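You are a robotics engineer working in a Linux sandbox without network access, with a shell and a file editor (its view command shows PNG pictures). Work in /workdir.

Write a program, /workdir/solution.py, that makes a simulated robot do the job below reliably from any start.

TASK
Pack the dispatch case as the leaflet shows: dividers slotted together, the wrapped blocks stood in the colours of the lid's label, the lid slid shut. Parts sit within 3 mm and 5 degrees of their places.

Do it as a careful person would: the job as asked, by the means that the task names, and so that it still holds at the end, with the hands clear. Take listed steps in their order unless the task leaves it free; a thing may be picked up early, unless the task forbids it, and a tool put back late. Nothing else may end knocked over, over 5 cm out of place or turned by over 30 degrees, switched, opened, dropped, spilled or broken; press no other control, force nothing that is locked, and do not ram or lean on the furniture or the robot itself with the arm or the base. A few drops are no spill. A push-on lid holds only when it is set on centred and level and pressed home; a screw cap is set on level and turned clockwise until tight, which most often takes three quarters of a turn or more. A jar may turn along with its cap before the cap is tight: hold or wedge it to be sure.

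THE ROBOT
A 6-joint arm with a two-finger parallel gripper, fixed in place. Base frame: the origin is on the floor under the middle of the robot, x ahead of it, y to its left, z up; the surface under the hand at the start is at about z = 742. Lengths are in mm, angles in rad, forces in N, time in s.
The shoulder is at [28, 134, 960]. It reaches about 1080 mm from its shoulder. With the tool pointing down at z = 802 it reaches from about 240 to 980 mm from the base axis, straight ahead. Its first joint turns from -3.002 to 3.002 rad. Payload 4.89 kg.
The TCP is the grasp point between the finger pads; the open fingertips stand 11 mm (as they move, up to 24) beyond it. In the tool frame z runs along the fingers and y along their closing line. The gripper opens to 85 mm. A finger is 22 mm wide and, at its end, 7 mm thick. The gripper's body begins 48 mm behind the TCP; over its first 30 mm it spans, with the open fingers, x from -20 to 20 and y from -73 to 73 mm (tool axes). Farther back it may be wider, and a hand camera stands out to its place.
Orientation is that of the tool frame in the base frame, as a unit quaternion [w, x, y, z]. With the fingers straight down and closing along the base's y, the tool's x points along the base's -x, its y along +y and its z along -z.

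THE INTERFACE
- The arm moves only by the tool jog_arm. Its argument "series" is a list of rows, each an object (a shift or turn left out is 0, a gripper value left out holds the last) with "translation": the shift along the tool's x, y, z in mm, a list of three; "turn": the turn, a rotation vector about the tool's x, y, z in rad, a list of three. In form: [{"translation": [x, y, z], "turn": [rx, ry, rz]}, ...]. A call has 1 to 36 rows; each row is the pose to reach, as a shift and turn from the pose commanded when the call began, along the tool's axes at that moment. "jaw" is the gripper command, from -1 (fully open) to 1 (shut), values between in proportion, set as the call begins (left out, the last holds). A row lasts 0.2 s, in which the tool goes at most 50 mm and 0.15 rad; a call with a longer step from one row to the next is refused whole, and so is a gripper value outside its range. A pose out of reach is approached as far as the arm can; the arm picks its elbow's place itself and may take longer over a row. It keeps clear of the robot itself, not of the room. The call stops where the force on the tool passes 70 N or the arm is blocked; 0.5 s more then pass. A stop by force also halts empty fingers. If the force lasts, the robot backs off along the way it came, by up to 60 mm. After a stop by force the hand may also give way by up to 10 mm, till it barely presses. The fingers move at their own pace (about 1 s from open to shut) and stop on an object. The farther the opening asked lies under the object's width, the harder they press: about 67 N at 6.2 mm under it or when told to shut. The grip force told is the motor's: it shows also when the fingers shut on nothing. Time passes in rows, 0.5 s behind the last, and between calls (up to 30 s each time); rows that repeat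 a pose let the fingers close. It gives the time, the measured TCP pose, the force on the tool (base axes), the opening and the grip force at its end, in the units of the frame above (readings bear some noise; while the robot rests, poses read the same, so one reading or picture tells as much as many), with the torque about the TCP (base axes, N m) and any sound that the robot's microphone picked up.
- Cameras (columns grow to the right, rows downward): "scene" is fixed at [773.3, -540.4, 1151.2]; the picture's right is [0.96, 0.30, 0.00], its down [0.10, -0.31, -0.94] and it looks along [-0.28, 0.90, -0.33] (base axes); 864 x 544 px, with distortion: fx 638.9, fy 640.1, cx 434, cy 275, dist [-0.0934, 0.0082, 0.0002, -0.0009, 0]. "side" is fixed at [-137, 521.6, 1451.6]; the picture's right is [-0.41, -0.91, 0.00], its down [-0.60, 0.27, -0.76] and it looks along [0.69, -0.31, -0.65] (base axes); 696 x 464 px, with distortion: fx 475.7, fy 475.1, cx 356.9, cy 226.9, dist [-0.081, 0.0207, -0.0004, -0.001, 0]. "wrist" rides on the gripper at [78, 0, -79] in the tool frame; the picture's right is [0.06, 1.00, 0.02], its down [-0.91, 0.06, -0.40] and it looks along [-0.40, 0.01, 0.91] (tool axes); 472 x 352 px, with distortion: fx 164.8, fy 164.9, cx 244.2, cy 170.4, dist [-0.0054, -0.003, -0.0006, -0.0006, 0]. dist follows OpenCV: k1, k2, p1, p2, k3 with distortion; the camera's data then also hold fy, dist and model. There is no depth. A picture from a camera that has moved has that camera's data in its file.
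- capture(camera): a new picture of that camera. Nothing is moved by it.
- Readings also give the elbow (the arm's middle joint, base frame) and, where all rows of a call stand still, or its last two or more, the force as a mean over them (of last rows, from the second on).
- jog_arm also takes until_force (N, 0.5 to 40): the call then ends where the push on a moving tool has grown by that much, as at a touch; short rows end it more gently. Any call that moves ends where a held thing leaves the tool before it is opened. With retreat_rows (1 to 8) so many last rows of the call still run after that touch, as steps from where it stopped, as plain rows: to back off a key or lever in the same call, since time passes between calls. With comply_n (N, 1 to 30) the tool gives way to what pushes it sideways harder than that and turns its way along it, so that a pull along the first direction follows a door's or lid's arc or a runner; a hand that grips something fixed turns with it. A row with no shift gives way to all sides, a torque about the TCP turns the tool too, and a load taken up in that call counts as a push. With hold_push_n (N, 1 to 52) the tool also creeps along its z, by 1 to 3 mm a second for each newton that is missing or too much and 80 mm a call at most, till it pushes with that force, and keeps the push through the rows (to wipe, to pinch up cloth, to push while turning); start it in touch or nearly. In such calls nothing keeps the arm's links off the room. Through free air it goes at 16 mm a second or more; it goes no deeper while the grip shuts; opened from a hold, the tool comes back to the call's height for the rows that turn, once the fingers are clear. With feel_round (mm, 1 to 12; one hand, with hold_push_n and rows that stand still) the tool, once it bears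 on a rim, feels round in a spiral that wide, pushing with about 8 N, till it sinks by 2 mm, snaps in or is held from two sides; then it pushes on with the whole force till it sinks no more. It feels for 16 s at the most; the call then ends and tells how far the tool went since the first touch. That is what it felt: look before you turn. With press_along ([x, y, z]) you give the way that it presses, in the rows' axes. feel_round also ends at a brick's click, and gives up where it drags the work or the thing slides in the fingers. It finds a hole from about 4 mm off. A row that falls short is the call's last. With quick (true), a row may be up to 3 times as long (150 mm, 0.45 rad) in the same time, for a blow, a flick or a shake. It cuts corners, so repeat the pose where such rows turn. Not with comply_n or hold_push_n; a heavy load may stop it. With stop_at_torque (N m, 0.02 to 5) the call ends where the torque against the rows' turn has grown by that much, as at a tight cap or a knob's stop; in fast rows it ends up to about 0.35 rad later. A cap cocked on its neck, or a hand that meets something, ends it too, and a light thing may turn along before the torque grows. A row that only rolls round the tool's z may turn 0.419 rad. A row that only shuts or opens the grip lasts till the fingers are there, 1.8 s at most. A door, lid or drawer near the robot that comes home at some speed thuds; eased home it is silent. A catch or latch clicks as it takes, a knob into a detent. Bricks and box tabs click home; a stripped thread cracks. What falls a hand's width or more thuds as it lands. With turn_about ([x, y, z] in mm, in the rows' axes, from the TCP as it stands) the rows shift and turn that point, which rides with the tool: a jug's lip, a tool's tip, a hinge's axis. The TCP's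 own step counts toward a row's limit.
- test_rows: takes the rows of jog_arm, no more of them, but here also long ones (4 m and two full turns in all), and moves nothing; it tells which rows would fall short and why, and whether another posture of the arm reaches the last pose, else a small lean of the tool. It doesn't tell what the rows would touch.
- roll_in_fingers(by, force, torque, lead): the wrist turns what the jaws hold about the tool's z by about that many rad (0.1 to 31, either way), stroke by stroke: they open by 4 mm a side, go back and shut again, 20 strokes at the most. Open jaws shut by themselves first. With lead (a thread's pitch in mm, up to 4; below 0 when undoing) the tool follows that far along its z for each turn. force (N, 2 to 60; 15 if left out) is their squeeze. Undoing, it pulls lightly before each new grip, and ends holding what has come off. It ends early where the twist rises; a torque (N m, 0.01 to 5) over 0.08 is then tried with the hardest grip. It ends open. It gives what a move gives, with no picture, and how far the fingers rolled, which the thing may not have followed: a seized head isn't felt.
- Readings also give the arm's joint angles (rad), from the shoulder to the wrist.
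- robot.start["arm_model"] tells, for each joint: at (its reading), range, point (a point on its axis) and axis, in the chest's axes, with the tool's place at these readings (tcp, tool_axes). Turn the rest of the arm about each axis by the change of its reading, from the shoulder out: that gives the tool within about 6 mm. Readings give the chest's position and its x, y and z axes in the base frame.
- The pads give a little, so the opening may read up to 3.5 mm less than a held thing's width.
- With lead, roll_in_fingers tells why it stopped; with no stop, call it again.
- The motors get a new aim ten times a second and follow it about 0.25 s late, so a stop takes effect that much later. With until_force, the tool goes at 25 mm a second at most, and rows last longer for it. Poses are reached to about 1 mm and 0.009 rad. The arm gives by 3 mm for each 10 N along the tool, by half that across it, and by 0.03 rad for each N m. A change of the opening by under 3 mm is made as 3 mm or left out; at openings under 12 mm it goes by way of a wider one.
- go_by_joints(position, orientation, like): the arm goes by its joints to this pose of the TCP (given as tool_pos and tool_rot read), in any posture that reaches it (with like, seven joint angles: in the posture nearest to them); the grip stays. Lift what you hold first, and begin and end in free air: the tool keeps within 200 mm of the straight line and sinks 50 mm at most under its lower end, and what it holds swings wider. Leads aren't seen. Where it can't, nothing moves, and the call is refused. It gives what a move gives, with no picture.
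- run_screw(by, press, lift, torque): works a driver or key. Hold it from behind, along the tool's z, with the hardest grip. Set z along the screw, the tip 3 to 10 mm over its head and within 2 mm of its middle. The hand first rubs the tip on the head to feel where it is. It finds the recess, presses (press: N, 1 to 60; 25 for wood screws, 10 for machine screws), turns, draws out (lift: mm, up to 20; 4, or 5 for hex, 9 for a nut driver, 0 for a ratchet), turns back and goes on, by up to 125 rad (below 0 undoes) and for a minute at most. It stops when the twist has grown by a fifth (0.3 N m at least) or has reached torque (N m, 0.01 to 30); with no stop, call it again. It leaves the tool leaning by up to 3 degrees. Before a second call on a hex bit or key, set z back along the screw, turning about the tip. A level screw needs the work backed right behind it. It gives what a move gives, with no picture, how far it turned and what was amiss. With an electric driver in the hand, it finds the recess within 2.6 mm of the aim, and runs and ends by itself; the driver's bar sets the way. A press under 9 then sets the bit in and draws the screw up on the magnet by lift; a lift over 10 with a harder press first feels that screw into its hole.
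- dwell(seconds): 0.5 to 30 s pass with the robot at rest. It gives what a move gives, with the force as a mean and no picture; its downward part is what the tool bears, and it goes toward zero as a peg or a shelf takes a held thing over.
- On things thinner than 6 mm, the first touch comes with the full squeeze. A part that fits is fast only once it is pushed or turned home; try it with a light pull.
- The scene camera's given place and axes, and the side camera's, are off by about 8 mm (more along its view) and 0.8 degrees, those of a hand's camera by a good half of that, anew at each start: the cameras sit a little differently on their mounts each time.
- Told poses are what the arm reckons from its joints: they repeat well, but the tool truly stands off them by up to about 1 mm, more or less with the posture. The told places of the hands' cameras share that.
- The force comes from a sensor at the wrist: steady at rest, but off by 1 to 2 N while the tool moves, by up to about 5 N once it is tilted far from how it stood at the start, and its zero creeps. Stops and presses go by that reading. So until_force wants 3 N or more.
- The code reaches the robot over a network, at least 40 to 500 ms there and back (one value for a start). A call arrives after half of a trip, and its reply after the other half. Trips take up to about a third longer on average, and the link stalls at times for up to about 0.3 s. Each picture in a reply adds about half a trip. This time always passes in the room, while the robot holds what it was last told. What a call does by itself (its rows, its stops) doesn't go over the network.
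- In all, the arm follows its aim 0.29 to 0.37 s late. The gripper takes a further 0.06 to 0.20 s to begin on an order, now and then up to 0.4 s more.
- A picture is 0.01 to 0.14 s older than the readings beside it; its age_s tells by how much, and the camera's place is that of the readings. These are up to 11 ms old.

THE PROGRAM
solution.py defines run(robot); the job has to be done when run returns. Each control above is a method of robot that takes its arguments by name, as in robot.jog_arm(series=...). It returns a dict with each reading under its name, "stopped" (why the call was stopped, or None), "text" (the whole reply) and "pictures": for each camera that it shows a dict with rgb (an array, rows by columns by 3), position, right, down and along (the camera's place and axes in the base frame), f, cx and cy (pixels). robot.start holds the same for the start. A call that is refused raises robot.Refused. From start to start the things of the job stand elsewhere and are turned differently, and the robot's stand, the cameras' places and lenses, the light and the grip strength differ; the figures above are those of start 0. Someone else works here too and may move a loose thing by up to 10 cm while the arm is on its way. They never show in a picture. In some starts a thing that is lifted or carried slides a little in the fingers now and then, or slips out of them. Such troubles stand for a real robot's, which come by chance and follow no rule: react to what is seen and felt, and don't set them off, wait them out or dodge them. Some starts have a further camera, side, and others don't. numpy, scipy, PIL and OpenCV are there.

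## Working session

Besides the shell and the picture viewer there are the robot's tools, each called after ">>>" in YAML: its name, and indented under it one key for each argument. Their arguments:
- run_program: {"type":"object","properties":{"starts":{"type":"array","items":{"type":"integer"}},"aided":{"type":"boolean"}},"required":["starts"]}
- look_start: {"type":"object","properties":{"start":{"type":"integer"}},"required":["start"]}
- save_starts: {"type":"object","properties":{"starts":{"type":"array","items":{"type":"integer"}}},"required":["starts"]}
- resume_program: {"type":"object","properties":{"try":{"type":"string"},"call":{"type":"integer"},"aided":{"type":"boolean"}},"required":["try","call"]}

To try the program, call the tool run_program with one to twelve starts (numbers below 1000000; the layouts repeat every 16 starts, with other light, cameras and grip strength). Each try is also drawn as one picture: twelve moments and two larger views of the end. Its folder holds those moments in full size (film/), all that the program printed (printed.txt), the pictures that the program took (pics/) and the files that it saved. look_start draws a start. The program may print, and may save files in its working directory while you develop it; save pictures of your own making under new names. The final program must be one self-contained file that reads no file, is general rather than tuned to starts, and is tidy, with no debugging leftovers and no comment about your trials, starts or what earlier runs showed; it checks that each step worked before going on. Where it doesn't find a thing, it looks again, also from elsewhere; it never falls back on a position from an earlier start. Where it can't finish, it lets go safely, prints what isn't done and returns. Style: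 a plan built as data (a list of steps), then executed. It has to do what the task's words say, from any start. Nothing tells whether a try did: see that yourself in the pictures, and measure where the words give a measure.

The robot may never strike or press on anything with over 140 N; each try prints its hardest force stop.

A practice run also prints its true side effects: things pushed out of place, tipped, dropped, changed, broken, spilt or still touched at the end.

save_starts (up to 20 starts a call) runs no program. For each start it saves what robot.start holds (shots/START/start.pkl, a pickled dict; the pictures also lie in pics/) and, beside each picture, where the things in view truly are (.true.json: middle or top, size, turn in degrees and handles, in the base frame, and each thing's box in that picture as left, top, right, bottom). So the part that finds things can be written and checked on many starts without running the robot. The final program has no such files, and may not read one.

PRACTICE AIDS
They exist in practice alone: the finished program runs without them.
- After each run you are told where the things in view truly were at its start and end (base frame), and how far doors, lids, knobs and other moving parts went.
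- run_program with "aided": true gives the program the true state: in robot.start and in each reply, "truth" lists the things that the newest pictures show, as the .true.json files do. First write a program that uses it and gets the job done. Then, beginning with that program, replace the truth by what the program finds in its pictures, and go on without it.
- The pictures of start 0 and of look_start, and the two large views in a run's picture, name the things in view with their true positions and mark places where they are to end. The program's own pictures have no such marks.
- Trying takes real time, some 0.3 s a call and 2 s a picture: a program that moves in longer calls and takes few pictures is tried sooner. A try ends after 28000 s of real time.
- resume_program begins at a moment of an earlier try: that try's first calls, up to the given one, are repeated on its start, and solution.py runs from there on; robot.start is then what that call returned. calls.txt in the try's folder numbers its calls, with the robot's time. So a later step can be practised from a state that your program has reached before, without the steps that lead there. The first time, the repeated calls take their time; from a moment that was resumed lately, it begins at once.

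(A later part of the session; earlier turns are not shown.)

```bash
cd /workdir && ls && wc -l src/*.py dev/tail.py && cat build.sh && cat src/p1_arm.py src/p2_shapes.py
```

```text
build.sh
dev
pics
runs
shots
solution.py
src
start0
  171 src/p1_arm.py
  154 src/p2_shapes.py
  310 src/p3_vision.py
  222 src/p4_bench.py
  328 src/p5_skills.py
   34 src/p6_plan.py
   73 dev/tail.py
 1292 total
#!/bin/bash
cd /workdir; if [ "$1" = final ]; then cat src/p*.py > solution.py; else cat src/p*.py dev/tail.py $1 > solution.py; fi; python3 -c "import solution" && wc -l solution.py
"""Pack the dispatch case: slot the dividers in, stand the blocks as the lid's label shows, slide the lid shut.

Lengths are in mm, angles in rad, forces in N. A pose is a 4 x 4 matrix in the base frame.
"""
from dataclasses import dataclass, replace
from functools import lru_cache
from itertools import combinations, product

import cv2
import numpy as np
from scipy.ndimage import map_coordinates
from scipy.spatial.transform import Rotation

PI = np.pi
UP = np.array([0.0, 0.0, 1.0])


class Trouble(Exception):
    """A step did not go as it should; it may be tried again."""


# ---------------------------------------------------------------- poses

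def wrap(angle, period=2 * PI):
    return (angle + period / 2) % period - period / 2


def unit(angle):
    return np.array([np.cos(angle), np.sin(angle)])


def shift(x=0.0, y=0.0, z=0.0):
    pose = np.eye(4)
    pose[:3, 3] = x, y, z
    return pose


def turn(x=0.0, y=0.0, z=0.0):
    pose = np.eye(4)
    pose[:3, :3] = cv2.Rodrigues(np.array([x, y, z], float))[0]
    return pose


def inv(pose):
    out = np.eye(4)
    out[:3, :3] = pose[:3, :3].T
    out[:3, 3] = -pose[:3, :3].T @ pose[:3, 3]
    return out


def apply(pose, points):
    return np.asarray(points) @ pose[:3, :3].T + pose[:3, 3]


def rotvec(pose):
    return Rotation.from_matrix(pose[:3, :3]).as_rotvec()


def yaw_of(pose):
    """The heading of a pose's x axis, taken from its y axis so that a lean about y doesn't matter."""
    return np.arctan2(-pose[0, 1], pose[1, 1])


def pointing_down(x, y, z, yaw, lean=0.0):
    """A tool pose with the hand camera towards `yaw`; `lean` swings the fingers away from the camera's side."""
    return shift(x, y, z) @ turn(z=yaw) @ turn(x=PI) @ turn(y=-lean)


# ---------------------------------------------------------------- the arm

UPPER_ARM, FOREARM, WRIST_ASIDE, WRIST_LINK, HAND_LENGTH = 425.0, 392.0, 134.0, 100.0, 242.0
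ROLL_LIMIT = 2.9
FULL_OPENING = 85.0
LEAST_SHIFT, LEAST_TURN = 1.0, np.radians(0.5)


def fingertip(opening):
    """How far the fingertips stand beyond the TCP: they swing on links of 57.5 mm."""
    return np.sqrt(57.5 ** 2 - (opening / 2 - 5.7) ** 2) - 33.0


class Arm:
    """Moves the tool to poses in the base frame and keeps the latest readings."""

    def __init__(self, robot):
        self.robot = robot
        start = robot.start
        self.shoulder = np.add(start["chest position"], start["arm_model"]["point"][0])
        self.read(start)
        self.aim = self.pose.copy()

    def read(self, reply):
        w, x, y, z = reply["tool_rot"]
        self.pose = shift(*reply["tool_pos"])
        self.pose[:3, :3] = Rotation.from_quat([x, y, z, w]).as_matrix()
        self.opening, self.squeeze = reply["opening"], reply["gripper_force"]
        self.force = np.array(reply.get("mean force", reply["ft_force"]), float)
        self.torque = np.array(reply["torque"], float)

    def bearing(self, point):
        return np.arctan2(point[1] - self.shoulder[1], point[0] - self.shoulder[0])

    def posture(self, pose):
        """For a tool pose: the first joint's angle, the last joint's, and the reach that the arm has to spare."""
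        x, z = pose[:3, 0], pose[:3, 2]
        wrist = pose[:3, 3] - HAND_LENGTH * z - self.shoulder
        pan = np.arctan2(wrist[1], wrist[0]) - np.arcsin(min(1.0, WRIST_ASIDE / np.hypot(*wrist[:2])))
        link = np.cross(z, [-np.sin(pan), np.cos(pan), 0.0])
        link /= np.linalg.norm(link)
        end = wrist - WRIST_LINK * link
        roll = np.arctan2(x @ np.cross(link, z), -x @ link)
        return pan, roll, UPPER_ARM + FOREARM - np.hypot(end[:2] @ unit(pan), end[2])

    def reaches(self, *poses):
        return all(abs(roll) < ROLL_LIMIT and spare > 5 for _, roll, spare in map(self.posture, poses))

    def path(self, start, goal, step=45.0):
        """Poses `step` mm apart on the straight way to the goal, turning the way round that the last joint allows."""
        (pan0, roll0, _), (pan1, roll1, _) = self.posture(start), self.posture(goal)
        about = wrap(pan1 - pan0) - (roll1 - roll0)
        spin = about + wrap(yaw_of(goal) - yaw_of(start) - about)
        rest = rotvec(inv(start) @ turn(z=-spin) @ goal)
        way = goal[:3, 3] - start[:3, 3]
        count = int(max(np.linalg.norm(way) / step, (abs(spin) + np.linalg.norm(rest)) / 0.145) - 1e-6) + 1
        poses = []
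        for part in np.arange(1, count + 1) / count:
            pose = turn(z=spin * part) @ start @ turn(*rest * part)
            pose[:3, 3] = start[:3, 3] + way * part
            poses.append(pose)
        return poses

    def follow(self, poses, **options):
        """Goes through the poses, one row each. False if the arm stopped or fell short."""
        for first in range(0, len(poses), 36):
            part = poses[first:first + 36]
            steps = [inv(self.aim) @ pose for pose in part]
            rows = [{"translation": s[:3, 3].tolist(), "turn": rotvec(s).tolist()} for s in steps]
            reply = self.robot.jog_arm(series=rows, **options)
            self.read(reply)
            if reply["stopped"] or "out of reach" in reply["text"]:
                self.aim = self.pose.copy()
                return False
            self.aim = part[-1]
        return True

    def move(self, goal, step=45.0, rest=0, **options):
        """Goes straight to the goal by `step` mm a row and stands there for `rest` rows."""
        return self.follow(self.path(self.aim, goal, step) + [goal] * rest, **options)

    def move_by(self, way, **options):
        return self.move(shift(*way) @ self.aim, **options)

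    def correct(self, error, **options):
        """Makes up for an error, given in the tool's frame, in whole steps of the arm. Returns the steps made."""
        shifts, turns = np.fix(error[:3, 3] / LEAST_SHIFT + 0.4 * np.sign(error[:3, 3])), rotvec(error) / LEAST_TURN
        turns = np.fix(turns + 0.4 * np.sign(turns))
        steps = np.abs([shifts, turns]).max()
        if steps and not self.move(self.aim @ shift(*shifts * LEAST_SHIFT) @ turn(*turns * LEAST_TURN), **options):
            raise Trouble("the hand met something")
        return steps

    def jaws(self, opening):
        self.follow([self.aim], jaw=jaw_command(opening))

    def mean_squeeze(self):
        return np.mean([self.robot.dwell(seconds=0.5)["gripper_force"] for _ in range(3)] + [self.squeeze])


def jaw_command(opening):
    return float(np.clip(1 - 2 * opening / FULL_OPENING, -1, 1))


# ---------------------------------------------------------------- the parts
# Nominal sizes; all parts share one scale, which is measured. A part's origin is under its middle.
# The case's x axis points to the end where the lid enters; its green stripe is on the -y side.

PITCH, BOARD = 35.0, 6.0
CASE_X, CASE_Y, WALL = 77.5, 60.0, 10.5
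FLOOR, SILL, LIP, RIM = 8.0, 68.8, 76.3, 81.3
GROOVE_HALF, GROOVE_DEPTH = 3.6, 4.8
DIVIDER_HALF = {"long": 70.7, "short": 53.2}
DIVIDER_TOP = 33.0
BLOCK_SIDE, BLOCK_TOP, BLOCK_BEVEL = 25.0, 58.0, 0.5
LID_X, LID_Y = 71.8, 52.9
LABEL_PITCH, LABEL_CELL = np.array([33.0, 29.15]), np.array([11.87, 10.98])
KNOB_WIDTH, KNOB_TOP = 20.0, 28.0
COLUMNS, ROWS = (-1.5, -0.5, 0.5, 1.5), (1, 0, -1)
LEAFLET_HALF, LEAFLET_BACK, LEAFLET_TOP = 220.0, 150.0, 295.0


class Shape:
    """Points along a part's edges, each with its edge's direction, and the boxes that make up its bulk."""

    def __init__(self, edges, boxes, top):
        points, directions = [], []
        for a, b in np.array(edges, float):
            length = np.linalg.norm(b - a)
            count = max(1, int((length - 1.5) / 2.5))
            along = (np.arange(count) - (count - 1) / 2) * 2.5
            points.append((a + b) / 2 + np.outer(along, (b - a) / length))
            directions.append(np.tile((b - a) / length, (count, 1)))
        self.points, self.directions = np.vstack(points), np.vstack(directions)
        self.boxes = np.sort(np.array(boxes, float), axis=1)
        self.top = top


def rectangle(x0, x1, y0, y1, z):
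    corners = [(x0, y0, z), (x1, y0, z), (x1, y1, z), (x0, y1, z)]
    return [(corners[k - 1], corners[k]) for k in range(4)]


def uprights(x, y, z0, z1):
    return [((a, b, z0), (a, b, z1)) for a in (-x, x) for b in (-y, y)]


def block_shape():
    x, foot, top = BLOCK_SIDE / 2 - BLOCK_BEVEL, BLOCK_BEVEL, BLOCK_TOP - BLOCK_BEVEL
    edges = rectangle(-x, x, -x, x, top) + rectangle(-x, x, -x, x, foot) + uprights(x, x, foot, top)
    return Shape(edges, [((-x, -x, foot), (x, x, top))], top)


def grooved_line(half, across, grooves):
    """The inner edge of a wall seen from above, as points (along the wall, across it)."""
    deep = across + np.sign(across) * GROOVE_DEPTH
    line = [(-half, across)]
    for a, b in ((g * PITCH - GROOVE_HALF, g * PITCH + GROOVE_HALF) for g in grooves):
        line += [(a, across), (a, deep), (b, deep), (b, across)]
    return line + [(half, across)]


def case_shape():
    x, y = CASE_X - WALL, CASE_Y - WALL
    lines = [[(b, a, z) for a, b in grooved_line(y, side * x, (-0.5, 0.5))] for side, z in ((-1, RIM), (1, SILL))]
    lines += [[(CASE_X, -y, SILL), (CASE_X, y, SILL)], [(-CASE_X, -CASE_Y, RIM), (-CASE_X, CASE_Y, RIM)]]
    boxes = [((-CASE_X, -CASE_Y, 0), (-x, CASE_Y, RIM)), ((x, -CASE_Y, 0), (CASE_X, CASE_Y, SILL)),
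             ((-CASE_X, -CASE_Y, 0), (CASE_X, CASE_Y, FLOOR))]
    for side in (-1, 1):
        line = grooved_line(x, side * y, (-1, 0, 1))[:-1]
        line += [(CASE_X, side * y), (CASE_X, side * CASE_Y), (-CASE_X, side * CASE_Y)]
        lines.append([(a, b, RIM) for a, b in line])
        boxes.append(((-CASE_X, side * y, 0), (CASE_X, side * CASE_Y, RIM)))
    edges = [pair for line in lines for pair in zip(line, line[1:])]
    return Shape(edges + uprights(CASE_X, CASE_Y, 0, RIM), boxes, RIM)


def long_divider_shape():
    x, y = DIVIDER_HALF["long"], BOARD / 2
    ends = [-x] + [g * PITCH + side * 5.2 for g in (-1, 0, 1) for side in (-1, 1)] + [x]
    edges = [e for a, b in zip(ends[::2], ends[1::2]) for e in rectangle(a, b, -y, y, DIVIDER_TOP)]
    return Shape(edges + uprights(x, y, 2, DIVIDER_TOP), [((-x, -y, 0), (x, y, DIVIDER_TOP))], DIVIDER_TOP)


def short_divider_shape():
    x, y = DIVIDER_HALF["short"], BOARD / 2
    edges = rectangle(1 - x, x - 1, -y, y, DIVIDER_TOP) + uprights(x, y, 0, DIVIDER_TOP - 2)
    return Shape(edges, [((-x, -y, 0), (x, y, DIVIDER_TOP))], DIVIDER_TOP)


def lid_shape():
    (px, py), (cx, cy), r = LABEL_PITCH, LABEL_CELL, KNOB_WIDTH / 2 + 2
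    edges = rectangle(-LID_X, LID_X, -LID_Y, LID_Y, BOARD) + rectangle(-2 * px, 2 * px, -1.5 * py, 1.5 * py, BOARD)
    for i, j in product(COLUMNS, ROWS):
        edges += rectangle(i * px - cx, i * px + cx, j * py - cy, j * py + cy, BOARD)
    return Shape(edges, [((-LID_X, -LID_Y, 0), (LID_X, LID_Y, BOARD)), ((-r, -r, 0), (r, r, KNOB_TOP))], BOARD)


def leaflet_shape():
    x, y, z = LEAFLET_HALF, LEAFLET_BACK, LEAFLET_TOP
    edges = [((-x, 0, 0), (x, 0, 0)), ((-x, 0, 0), (-x, y, z)), ((x, 0, 0), (x, y, z))]
    return Shape(edges, [((-x, y * k / 20, 0), (x, y + 20, z * (k + 1) / 20)) for k in range(22)], 0.0)


SHAPES = {
    "case": case_shape(), "lid": lid_shape(), "long": long_divider_shape(), "short": short_divider_shape(),
    "block": block_shape(), "leaflet": leaflet_shape(),
}


@dataclass(eq=False)
class Thing:
    kind: str
    pose: np.ndarray
    scale: float = 1.0
    score: float = 0.0
    colour: str = ""

    @property
    def shape(self):
        return SHAPES[self.kind]

    @property
    def xy(self):
        return self.pose[:2, 3]

    def at(self, x=0.0, y=0.0, z=0.0):
        """The pose of a point of the thing, given in nominal sizes."""
        return self.pose @ shift(x * self.scale, y * self.scale, z * self.scale)

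    def points(self, nominal):
        return apply(self.pose, np.asarray(nominal, float) * self.scale)

    def may_be(self, other):
        single = self.kind in ("case", "lid", "leaflet")
        return self.kind == other.kind and (single or np.linalg.norm(self.pose[:3, 3] - other.pose[:3, 3]) < 24)

    def moved(self, motion):
        return replace(self, pose=motion @ self.pose)

    def nudged(self, motion):
        return replace(self, pose=self.pose @ motion)

    def distances(self, points):
        """How far the points are from the thing; below 0 inside it."""
        local, boxes = apply(inv(self.pose), points), self.shape.boxes[:, :, None] * self.scale
        out = np.maximum(boxes[:, 0] - local, local - boxes[:, 1])
        return (np.linalg.norm(np.maximum(out, 0), axis=2) + np.minimum(out.max(2), 0)).min(0)

    def hides(self, eye, points, margin=-0.3):
        """Which of the points the thing covers, seen from `eye`."""
        eye, points = (apply(inv(self.pose), p) / self.scale for p in (eye, points))
        boxes = self.shape.boxes + np.array([[-margin], [margin]])
        hits = (boxes[:, :, None] - eye) / (points - eye + 1e-9)
        enter, leave = hits.min(1).max(2), hits.max(1).min(2)
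        return ((enter < leave) & (enter < 1) & (leave > 0)).any(0)
```

```bash
cd /workdir && cat src/p3_vision.py
```

```text
# ---------------------------------------------------------------- pictures

def hand_hulls(opening):
    """The hand as convex solids in the tool frame, each given by its corners."""
    half, tip = opening / 2, fingertip(opening)
    sections = [[(11, half, tip), (11, half + 7, tip), (8, half + 14, tip - 8), (11, half, tip - 46),
                 (8, half + 15, tip - 46)],
                [(14, half, tip - 40), (14, half + 35, tip - 46), (14, 72, -62), (14, 75, -85), (20, 4, -85),
                 (20, half, tip - 60)],
                [(20, 0, -48), (20, 20, -48), (38, 0, -85), (38, 45, -85)]]
    return [np.array([(a * x, b * y, z) for x, y, z in section for a in (-1, 1)])
            for section in sections for b in (-1, 1)]


@lru_cache
def hand_points(opening):
    """Points all over the hand, its camera and the wrist, in the tool frame."""
    boxes = [((20, 100), (-25, 25), (-115, -70)), ((-62, -30), (-25, 25), (-120, -73)), ((-45, 45), (-45, 45), (-300, -120))]
    hulls = hand_hulls(opening) + [np.array(list(product(*box))) for box in boxes]
    lines = [np.linspace(a, b, 5) for hull in hulls for a, b in combinations(hull, 2)]
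    return np.unique(np.vstack(lines).round(1), axis=0)


def told_pose(picture):
    pose = shift(*picture["position"])
    pose[:3, :3] = Rotation.from_matrix(np.array([picture["right"], picture["down"], picture["along"]]).T).as_matrix()
    return pose


class View:
    """A picture of the hand camera. `bracket` is its told pose on the tool; `mount`, shared by all views, corrects it."""

    def __init__(self, picture, bracket, mount, opening):
        self.told, self.mount = told_pose(picture), mount
        self.tool = self.told @ inv(bracket)
        self.focal = np.array([picture["f"], picture.get("fy", picture["f"])])
        self.centre = np.array([picture["cx"], picture["cy"]])
        self.dist = np.array(picture.get("dist", np.zeros(5)), float)
        self.rgb = np.asarray(picture["rgb"], np.float32)
        self.covers, self.ground = [], np.zeros(3)
        hand = np.zeros(self.rgb.shape[:2], np.uint8)
        for hull in hand_hulls(opening):
            local = apply(inv(self.pose) @ self.tool, hull)
            corners = local[:, :2] / np.maximum(local[:, 2:], 3.0) * self.focal + self.centre
            cv2.fillConvexPoly(hand, cv2.convexHull(corners.round().astype(np.int32)), 1)
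        self.free = cv2.dilate(hand, np.ones((7, 7), np.uint8)) == 0
        self.free[:3] = self.free[-3:] = self.free[:, :3] = self.free[:, -3:] = False

    @property
    def pose(self):
        return self.told @ self.mount

    def pixels(self, local):
        """Where points given in the camera's frame fall in the picture."""
        depth = np.maximum(local[..., 2], np.hypot(local[..., 0], local[..., 1]) / 2.6 + 1e-6)
        x, y = local[..., 0] / depth, local[..., 1] / depth
        k1, k2, p1, p2, k3 = self.dist
        r2 = x * x + y * y
        radial = 1 + r2 * (k1 + r2 * (k2 + r2 * k3))
        u = x * radial + 2 * p1 * x * y + p2 * (r2 + 2 * x * x)
        v = y * radial + 2 * p2 * x * y + p1 * (r2 + 2 * y * y)
        return np.stack([u, v], -1) * self.focal + self.centre

    def shows(self, local):
        """Pixels of points in the camera's frame, and which of them are in the picture and clear of the hand."""
        uv = self.pixels(local)
        rows, columns = self.free.shape
        seen = self.free[np.clip(uv[..., 1] + 0.5, 0, rows - 1).astype(int),
                         np.clip(uv[..., 0] + 0.5, 0, columns - 1).astype(int)]
        return uv, seen & (np.hypot(local[..., 0], local[..., 1]) < 1.7 * local[..., 2])

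    def colours(self, points):
        """The colours at points in the base frame (an array of rows by columns), and which points are seen."""
        uv, seen = self.shows(apply(inv(self.pose), points))
        return cv2.remap(self.rgb, uv.astype(np.float32), None, cv2.INTER_LINEAR, None, cv2.BORDER_REPLICATE), seen

    def tones(self, points):
        """Like `colours`, but as logarithms and against the colour of the bench top."""
        colours, seen = self.colours(points)
        return np.log(colours + 10) - self.ground, seen

    def balance(self, ground, z):
        """Takes the commonest colour near `ground` for that of the bench top: the exposure varies."""
        self.ground = ground
        tones, seen = self.tones(plane_grid(self.pose[:2, 3], 300, z, 6))
        tones, mode = np.vstack([tones[seen], np.zeros((20, 3))]), np.zeros(3)
        for _ in range(8):
            off = tones - mode
            weights = np.exp(-0.5 * ((off - 0.7 * off.mean(1, keepdims=True)) ** 2).sum(1) / 0.06 ** 2)
            mode = weights @ tones / weights.sum()
        self.ground = ground + mode

    def smooth(self, uv):
        return np.stack([map_coordinates(self.rgb[..., c], [uv[..., 1], uv[..., 0]], order=3, prefilter=False,
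                                         mode="nearest") for c in range(3)], -1)

    def edges_near(self, uv, normals, reach):
        """For each pixel the offset along its normal to the likeliest edge within reach, and that edge's contrast."""
        steps = np.arange(-reach - 1, reach + 1.01, 0.5)
        at, aside = uv[:, None] + normals[:, None] * steps[:, None], normals[:, None, ::-1] * (0.5, -0.5)
        left, right = self.smooth(at + aside), self.smooth(at - aside)
        profile = (left + right) / 2
        slope = np.linalg.norm(profile[:, 2:] - profile[:, :-2], axis=2)
        before, here, after = slope[:, :-2], slope[:, 1:-1], slope[:, 2:]
        offsets = steps[2:-2] + 0.25 * (after - before) / np.maximum(2 * here - before - after, 1e-6)
        askew = np.linalg.norm(left - right, axis=2)[:, 2:-2]
        contrast = np.sqrt(np.maximum(0, here ** 2 - 4 * askew ** 2)) / (1.5 + 0.025 * profile[:, 2:-2].mean(2))
        contrast *= (here >= before) & (here > after)
        best = (contrast / (contrast + 3) * np.exp(-0.5 * (steps[2:-2] / reach) ** 2)).argmax(1)
        rows = np.arange(len(uv))
        return np.clip(offsets[rows, best], -reach, reach), contrast[rows, best]


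# ---------------------------------------------------------------- fitting shapes to pictures

class Match:
    """The edges found in one view near those that a thing would show."""

    def __init__(self, view, thing, camera, reach):
        points = thing.points(thing.shape.points)
        local = apply(inv(camera), points)
        uv, seen = view.shows(local)
        along = view.pixels(local + thing.shape.directions @ (inv(camera) @ thing.pose)[:3, :3].T) - uv
        length = np.linalg.norm(along, axis=1)
        seen &= ~thing.hides(camera[:3, 3], points) & (length > 0.1)
        for cover in view.covers:
            if not cover.may_be(thing):
                seen &= ~cover.hides(camera[:3, 3], points, 2.0)
        self.view, self.nominal = view, thing.shape.points[seen]
        self.normals = along[seen, ::-1] * (1, -1) / length[seen, None]
        self.offsets, contrast = view.edges_near(uv[seen], self.normals, reach)
        self.found = uv[seen] + self.normals * self.offsets[:, None]
        self.share = np.minimum(1.0, length[seen] / 0.6)
        self.weights = self.share * contrast ** 2 / (contrast ** 2 + 1)

    def misses(self, thing, camera):
        uv = self.view.pixels(apply(inv(camera) @ thing.pose, self.nominal * thing.scale))
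        return ((uv - self.found) * self.normals).sum(1)


def fit(views, arrange, spread, reaches):
    """Finds the parameters with which things best lie on the edges in the views.

    `arrange(x)` gives a (thing, camera pose) for each view; `spread` is how far each parameter may be from 0.
    Returns the parameters and the share of the things' edges that the views bear out.
    """
    spread = np.array(spread, float)
    x = np.zeros(len(spread))
    for reach in reaches:
        matches = [Match(view, *placed, reach) for view, placed in zip(views, arrange(x))]
        weights = np.concatenate([m.weights for m in matches])

        def misses(at):
            return np.concatenate([m.misses(*placed) for m, placed in zip(matches, arrange(at))])

        start = misses(x)
        slopes = np.array([(misses(x + d) - start) / 1e-3 for d in np.diag(spread) * 1e-3]).T
        change = np.zeros(len(x))
        for width in reach * np.array([1.0, 0.5, 0.3, 0.25, 0.25]):
            trust = 4 * weights / (1 + ((start + slopes @ change) / width) ** 2)
            normal = slopes.T @ (slopes * trust[:, None]) + np.eye(len(x))
            change = -np.linalg.solve(normal, slopes.T @ (trust * start) + x / spread)
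        x = x + change * spread
    borne = weights * np.exp(-0.5 * (misses(x) / 0.7) ** 2)
    return x, borne.sum() / (sum(m.share.sum() for m in matches) + 5)


def settle(thing, views, spread=(6, 6, 0, 0, 0, 0.15, 0), reaches=(4, 2.5, 1.5), pivot=np.eye(4)):
    """The thing, fitted to the views. `spread` frees its x, y, z, its turns about them at `pivot`, and its scale."""
    spread = np.array(spread, float)
    free = spread > 0

    def placed(x):
        d = np.zeros(7)
        d[free] = x
        pose = thing.pose @ pivot @ shift(*d[:3]) @ turn(*d[3:6]) @ inv(pivot)
        return replace(thing, pose=pose, scale=thing.scale + d[6])

    cameras = [view.pose for view in views]
    x, score = fit(views, lambda x: product([placed(x)], cameras), spread[free], reaches)
    return replace(placed(x), score=score)


def best_fit(guesses, views, *how):
    return max((settle(guess, views, *how) for guess in guesses), key=lambda thing: thing.score, default=None)


def calibrate(mount, sightings, reaches):
    """Fits the camera's mount, the bench's height, the scale and the things' places to (thing, view) pairs."""
    things = list({id(thing): thing for thing, _ in sightings}.values())

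    def mounted(x):
        return mount @ shift(*x[:3]) @ turn(*x[3:6])

    def placed(x):
        return [replace(thing, pose=thing.pose @ shift(a, b, x[6]) @ turn(z=c), scale=thing.scale + x[7])
                for thing, (a, b, c) in zip(things, x[8:].reshape(-1, 3))]

    def arrange(x):
        moved, correction = placed(x), mounted(x)
        return [(moved[things.index(thing)], view.told @ correction) for thing, view in sightings]

    spread = [4, 4, 4, 0.01, 0.01, 0.01, 10, 0.03] + [10, 10, 0.05] * len(things)
    x, score = fit([view for _, view in sightings], arrange, spread, reaches)
    for thing, moved in zip(things, placed(x)):
        thing.pose, thing.scale = moved.pose, moved.scale
    mount[:] = mounted(x)
    return score


def plane_grid(middle, radius, z, cell):
    ticks = np.arange(-int(radius / cell), int(radius / cell) + 1) * cell
    x, y = np.meshgrid(middle[0] + ticks, middle[1] + ticks)
    return np.dstack([x, y, np.full_like(x, z)])


def edge_field(views, grid, cover):
    """The edges that the views agree on in a level plane, as complex numbers of twice the edge normal's angle."""
    total, count = np.zeros(grid.shape[:2], np.complex64), np.zeros(grid.shape[:2], np.float32)
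    for view in views:
        colours, seen = view.colours(grid)
        if cover:
            seen &= ~cover.hides(view.pose[:3, 3], grid.reshape(-1, 3), 2.0).reshape(seen.shape)
        seen = cv2.erode(seen.astype(np.uint8), np.ones((3, 3), np.uint8))
        way = grid - view.pose[:3, 3]
        weight = seen * np.minimum(1.0, 300 ** 2 * np.abs(way[..., 2]) / np.linalg.norm(way, axis=2) ** 3)
        tones = cv2.GaussianBlur(np.log(colours + 30), (0, 0), 0.6)
        dx, dy = cv2.Scharr(tones, -1, 1, 0) / 32, cv2.Scharr(tones, -1, 0, 1) / 32
        energy = cv2.dilate((dx * dx + dy * dy).sum(2), np.ones((3, 3), np.uint8))
        total += weight * ((dx + 1j * dy) ** 2).sum(2) / (energy + 0.035 ** 2)
        count += weight
    return total / np.maximum(count + 0.1, 0.3)


def candidates(kind, views, middle, radius, z, scale, count, cell=2.0, period=PI, cover=None):
    """The places within `radius` of `middle` where the top face of a thing standing at height z fits best."""
    shape = SHAPES[kind]
    on_top = np.isclose(shape.points[:, 2], shape.top)
    points = shape.points[on_top] @ (1, 1j, 0) * scale / cell
    normals = -(shape.directions[on_top] @ (1, 1j, 0)) ** 2
    size = int(np.abs(points).max()) + 2
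    grid = plane_grid(middle, radius + size * cell, z + shape.top * scale, cell)
    edges = edge_field(views, grid, cover)
    planes = [np.ascontiguousarray(part, np.float32) for part in (edges.real, edges.imag)]
    best, best_yaw = np.full(edges.shape, -1.0, np.float32), np.zeros(edges.shape)
    for yaw in np.linspace(0, period, int(period * size / 1.6), endpoint=False):
        at = points * np.exp(1j * yaw) + size * (1 + 1j)
        kernel = np.zeros((2 * size + 1,) * 2, complex)
        np.add.at(kernel, (at.imag.round().astype(int), at.real.round().astype(int)), normals * np.exp(2j * yaw))
        score = sum(cv2.filter2D(plane, -1, np.float32(part / len(points)), borderType=cv2.BORDER_CONSTANT)
                    for plane, part in zip(planes, (kernel.real, kernel.imag)))
        best_yaw[score > best] = yaw
        best = np.maximum(best, score)
    best[np.linalg.norm(grid[..., :2] - middle, axis=2) > radius] = -1
    found = []
    while len(found) < count and best.max() > 0.05:
        at = np.unravel_index(best.argmax(), best.shape)
        found.append(Thing(kind, shift(*grid[at][:2], z) @ turn(z=best_yaw[at]), scale, float(best[at])))
        cv2.circle(best, (int(at[1]), int(at[0])), 7, -1, -1)
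    return found



# ---------------------------------------------------------------- colours
# Each colour as its brightness and redness against the bench top, and how far each may be off.

TONES = {
    "label": {"copper": (-0.1, 1.05, 0.7, 0.9), "silver": (0.35, 0.0, 0.7, 0.7), "dark": (-0.55, 0.4, 0.7, 0.7)},
    "block": {"copper": (-0.9, 1.65, 0.9, 0.9), "silver": (-0.15, 0.0, 0.8, 0.4), "dark": (-1.4, 0.9, 0.8, 0.8)},
    "long": {"cream": (0.5, 0.25, 0.55, 0.45)},
    "short": {"brown": (-0.35, 0.55, 0.75, 0.35)},
    "leaflet": {"white": (0.5, 0.05, 0.4, 0.4)},
}
SWATCHES = {
    "block": list(product((-5, 5), (-5, 5), (12, 24, 36, 48))),
    "long": [(x, 0, 31.5) for x in (-60, -55, -50, -22, -17, -12, 12, 17, 22, 50, 55, 60)],
    "short": [(x, 0, 31.5) for x in range(-44, 45, 8)],
    "leaflet": [(x, 0.5 * z, z) for x in range(-180, 181, 20) for z in (6, 18)],
}


def colour_at(points, views, palette):
    """The name of the colour that the views show at the points; empty if it is none of the palette."""
    tones = np.vstack([tones[seen] for tones, seen in (view.tones(points[None]) for view in views)])
    if not len(tones):
        return ""
    red, green, blue = np.median(tones, axis=0)
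    tone = np.array([(red + green + blue) / 3, red - blue])
    off = {name: np.linalg.norm((tone - known[:2]) / known[2:]) for name, known in palette.items()}
    return min(off, key=off.get) if min(off.values()) < 1 else ""


def colour_of(thing, views):
    return colour_at(thing.points(SWATCHES[thing.kind]), views, TONES[thing.kind])


def relief(views, grid):
    """How high whatever stands on each point of the bench may be, going by where the views show the bare top."""
    heights, standing = np.zeros(grid.shape[:2]), np.ones(grid.shape[:2], bool)
    for level in range(0, 150, 10):
        looks = bare = 0
        for view in views:
            tones, seen = view.tones(grid + level * UP)
            shade = tones.mean(2)
            tint = np.linalg.norm(tones - shade[..., None], axis=2)
            looks, bare = looks + seen, bare + (seen & (tint < 0.09) & (-0.45 < shade) & (shade < 0.2))
        standing &= bare <= 0.25 * looks
        heights[standing] = level + 10
    return heights
```

```bash
cd /workdir && cat src/p4_bench.py
```

```text
# ---------------------------------------------------------------- the bench

BENCH_Z = 742.0
CRUISE = 175.0
CAMERA_OUT = 80.0
ON_BENCH = (6, 6, 0, 0, 0, 0.15, 0)
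SEARCHES = {  # kind: how many places are tried, the turn that leaves it alike, its foot's height, the least merit
    "long": (20, PI, 3, 0.3), "short": (70, PI, 3, 0.3), "block": (40, PI / 2, 0, 0.16),
}


class Bench:
    """Knows what stands where, from the pictures of the hand camera, and moves the hand about above it all."""

    def __init__(self, robot, arm):
        self.robot, self.arm = robot, arm
        self.bracket, self.mount = inv(arm.pose) @ told_pose(robot.start["pictures"]["wrist"]), np.eye(4)
        self.z, self.scale, self.ground = BENCH_Z, 1.0, np.zeros(3)
        self.case = self.leaflet = self.grid = self.heights = None
        self.label = {}
        self.loose = []     # parts on the bench
        self.packed = []    # parts in the case, in its frame
        self.held = None    # the part in the hand, in the tool's frame

    def things(self):
        fixed = [thing for thing in (self.case, self.leaflet) if thing]
        return fixed + self.loose + [part.moved(self.case.pose) for part in self.packed]

    # ---- room to move

    def bulk(self, tool, opening):
        return apply(tool, hand_points(round(opening)))

    def clearance(self, points, ignore=None):
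        """How far the points keep from the bench and the known things."""
        low = points[:, 2].min() - self.z
        return min([low] + [thing.distances(points).min() for thing in self.things() if thing is not ignore])

    def crowding(self, points):
        """How deep the points may reach into things that are no part of the job."""
        cells = (points[:, 1::-1] - self.grid[0, 0, 1::-1]) / (self.grid[0, 1, 0] - self.grid[0, 0, 0])
        heights = map_coordinates(self.heights, cells.T, order=0, mode="nearest")
        return max(0.0, (heights + self.z - points[:, 2]).max())

    def rise(self):
        lack = self.z + CRUISE - self.arm.aim[2, 3]
        if lack > 1:
            self.arm.move_by(lack * UP, step=25)

    def travel(self, goal, **options):
        """Goes up, across and down to the goal, keeping in front of the leaflet."""
        self.rise()
        arm, over = self.arm, shift(z=max(0.0, self.z + CRUISE - goal[2, 3])) @ goal
        across = arm.path(arm.aim, over)
        if self.leaflet:
            points = hand_points(round(arm.opening))[::7]
            points = np.vstack([points, self.held.points(self.held.shape.points)]) if self.held else points
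            lack = 20 - min(self.leaflet.distances(apply(pose, points)).min() for pose in across)
            if lack > 0:
                back = shift(*-self.leaflet.pose[:3, 1] * (2 * lack + 20))
                corners = [arm.aim, back @ arm.aim, back @ over, over]
                across = [pose for a, b in zip(corners, corners[1:]) for pose in arm.path(a, b)]
        if not arm.follow(across + [over] + arm.path(over, goal, 25) + [goal], **options):
            raise Trouble("the arm was stopped on its way")

    # ---- looking

    def look(self):
        picture = self.robot.capture(camera="wrist")["pictures"]["wrist"]
        view = View(picture, self.bracket, self.mount, self.arm.opening)
        view.balance(self.ground, self.z)
        view.covers = [thing for thing in self.things() if thing is not self.leaflet]
        view.covers += [self.held.moved(view.tool)] if self.held else []
        return view

    def look_from(self, xy, height, roll=0.0, lean=0.0):
        """A view with the TCP over `xy`, or as near as the arm gets; at roll 0 the camera is on the robot's side."""
        bearing = self.arm.bearing(xy)
        for nearer in range(0, 600, 20):
            pose = pointing_down(*(xy - nearer * unit(bearing)), self.z + height, bearing + PI + roll, lean)
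            if self.arm.posture(pose)[2] > 30:
                break
        self.travel(pose)
        return self.look()

    def sweep(self, wide=False):
        """Views all along the bench, from in front of the leaflet."""
        middle = apply(inv(self.leaflet.pose), self.case.pose[:3, 3])[0]
        way, side = (1.3, 1) if wide else (1.0, -1)
        stops = [(x - side * CAMERA_OUT, -200, side * PI / 2, 0.0) for x in (-240, -80, 80, 230, 380)]
        stops += [(x, -190, 0.0, 0.15) for x in (420, 220, 20, -200)]
        return [self.look_from(apply(self.leaflet.pose, (middle + way * x, y, 0))[:2], 190, roll, lean)
                for x, y, roll, lean in stops]

    # ---- finding things

    def find_lid(self, views, middle, radius, spread=ON_BENCH):
        lid = best_fit(candidates("lid", views, middle, radius, self.z, self.scale, 4, cell=3), views, spread)
        return lid if lid and lid.score > 0.45 else None

    def find_case(self, views, middle, radius):
        guesses = candidates("case", views, middle, radius, self.z, self.scale, 3, cell=3, period=2 * PI)
        case = best_fit([guess.nudged(turn(z=flip)) for guess in guesses for flip in (0, PI)], views)
        if not case or case.score < 0.4:
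            raise Trouble("the case is not to be seen")
        self.case = case
        for view in views:
            view.covers = [cover for cover in view.covers if cover.kind != "case"] + [case]

    def find_leaflet(self, views):
        away = unit(self.arm.bearing(self.case.xy))
        feet = candidates("leaflet", views, self.case.xy + 120 * away, 220, self.z, 1.0, 30, cell=4, cover=self.case)
        feet = [foot.nudged(turn(z=PI * (foot.pose[:2, 1] @ away < 0))) for foot in feet]
        feet = [foot for foot in feet if colour_of(foot, views) and (foot.xy - self.case.xy) @ foot.pose[:2, 1] > 55]
        guesses = [replace(foot.nudged(shift(x=along)), scale=scale)
                   for foot in feet[:3] for along, scale in ((0, 1.0), (-25, 0.92), (25, 0.92))]
        leaflet = best_fit(guesses, views, (30, 5, 0, 0, 0, 0.03, 0.1), (16, 10, 6, 3, 1.5))
        if not leaflet or leaflet.score < 0.35:
            raise Trouble("the leaflet is not to be seen")
        self.leaflet = leaflet

    def find_parts(self, kind, views, middle, radius):
        """Adds the parts of a kind that stand on the bench, the surest first."""
        count, period, foot, least = SEARCHES[kind]
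        found = []
        for guess in candidates(kind, views, middle, radius, self.z + foot, self.scale, count, period=period):
            if colour_of(guess, views):
                part = self.refit(guess, views)
                found.append(replace(part, score=part.score * guess.score, colour=colour_of(part, views)))
        for part in sorted(found, key=lambda part: -part.score):
            if part.score > least and part.colour and self.clearance(part.points(SWATCHES[kind])) > 8:
                self.loose.append(part)

    @staticmethod
    def refit(part, views):
        if part.kind in DIVIDER_HALF:
            return best_fit([part.nudged(shift(x=x)) for x in (0, -5, 5)], views, (4, 4, 1.5, 0, 0, 0.1, 0))
        return settle(part, views)

    def take_stock(self, views):
        """Finds the case and all loose parts anew, and how high everything else on the bench stands."""
        self.find_case(views, self.case.xy, 150)
        lid = self.find_lid(views, self.case.xy, 450)
        self.loose = [lid] if lid else []
        for kind in SEARCHES:
            self.find_parts(kind, views, self.case.xy, 560)
        self.grid = plane_grid(self.case.xy, 620, self.z, 5)
        heights, cells = relief(views, self.grid), self.grid.reshape(-1, 3) + 4 * UP
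        for thing in self.things():
            heights[thing.distances(cells).reshape(heights.shape) < 12] = 0
        self.heights = cv2.dilate(heights, np.ones((3, 3), np.uint8))

    def survey(self, wide=False):
        self.loose = []
        self.take_stock(self.sweep(wide))

    def check_case(self, view):
        """Follows small shifts of the case."""
        case = settle(self.case, [view], (5, 5, 0, 0, 0, 0.05, 0), (6, 3, 2, 1.5))
        if case.score < 0.3:
            raise Trouble("the case is not where it was")
        self.case = case

    # ---- the first look round

    def spot_lid(self):
        """Looks for the lid from high up, first where the scene camera points."""
        scene = self.robot.start["pictures"]["scene"]
        eye, along = np.array(scene["position"]), np.array(scene["along"])
        bearing = self.arm.bearing(eye + along * (self.z + 60 - eye[2]) / along[2])
        for aside in (0.0, 0.5, -0.5, -1.0, 0.1, 1.0):
            view = self.look_from(self.arm.shoulder[:2] + 480 * unit(bearing + aside), 300, lean=0.2)
            lid = self.find_lid([view], view.pose[:2, 3], 450, (8, 8, 15, 0, 0, 0.1, 0))
            if lid:
                return lid, view
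        raise Trouble("the lid is not to be seen")

    def calibrate(self, things, views, reaches):
        score = calibrate(self.mount, list(product(things, views)), reaches)
        if score < 0.45:
            self.mount[:] = np.eye(4)
            raise Trouble("the views don't agree")
        self.z, self.scale = things[0].pose[2, 3], things[0].scale

    def get_bearings(self):
        """Finds everything, reads the label, and measures the camera's mount, the bench's height and the scale."""
        self.case, self.loose = None, []
        lid, lookout = self.spot_lid()
        over = lid.xy + 30 * unit(self.arm.bearing(lid.xy))
        views = [lookout] + [self.look_from(over, 135, roll) for roll in (-2.4, -0.9, 0.7, 2.2)]
        self.calibrate([lid], views, (10, 8, 6, 4, 2.5, 1.5))
        ring = lid.points([[(*unit(angle) * (115, 95), 0) for angle in np.linspace(0, 2 * PI, 60)]])
        around = np.vstack([colours[seen] for colours, seen in (view.colours(ring) for view in views)])
        self.ground = np.log(np.median(around, axis=0) + 10)
        for view in views:
            view.balance(self.ground, self.z)
        self.read_label(lid, views)
        self.find_case(views, lid.xy, 380)
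        over = self.case.xy - 70 * unit(self.arm.bearing(self.case.xy))
        views += [self.look_from(over, 190, roll) for roll in (PI / 2, -PI / 2)]
        self.find_leaflet(views)
        sweep = self.sweep()
        self.calibrate([lid, self.case], views + sweep, (4, 2.5, 1.5, 1.5))
        self.leaflet.pose[2, 3] = self.z
        self.take_stock(sweep)

    def read_label(self, lid, views):
        for column, row in product(COLUMNS, ROWS):
            x, y = LABEL_PITCH * (column, row)
            swatch = lid.points([(x + np.sign(x) * a, y + b, BOARD) for a in (3, 7) for b in (-5, 0, 5)])
            self.label[column, row] = colour_at(swatch, views, TONES["label"])
        if not all(self.label.values()):
            raise Trouble("the label can't be read")

    def raise_by(self, error):
        """Takes up a felt error of height: everything seen, and so the camera too, is that much higher."""
        self.z += error
        for thing in [self.case, self.leaflet] + self.loose:
            thing.pose = shift(z=error) @ thing.pose
        self.mount[:] = inv(self.bracket) @ shift(z=-error) @ self.bracket @ self.mount
```

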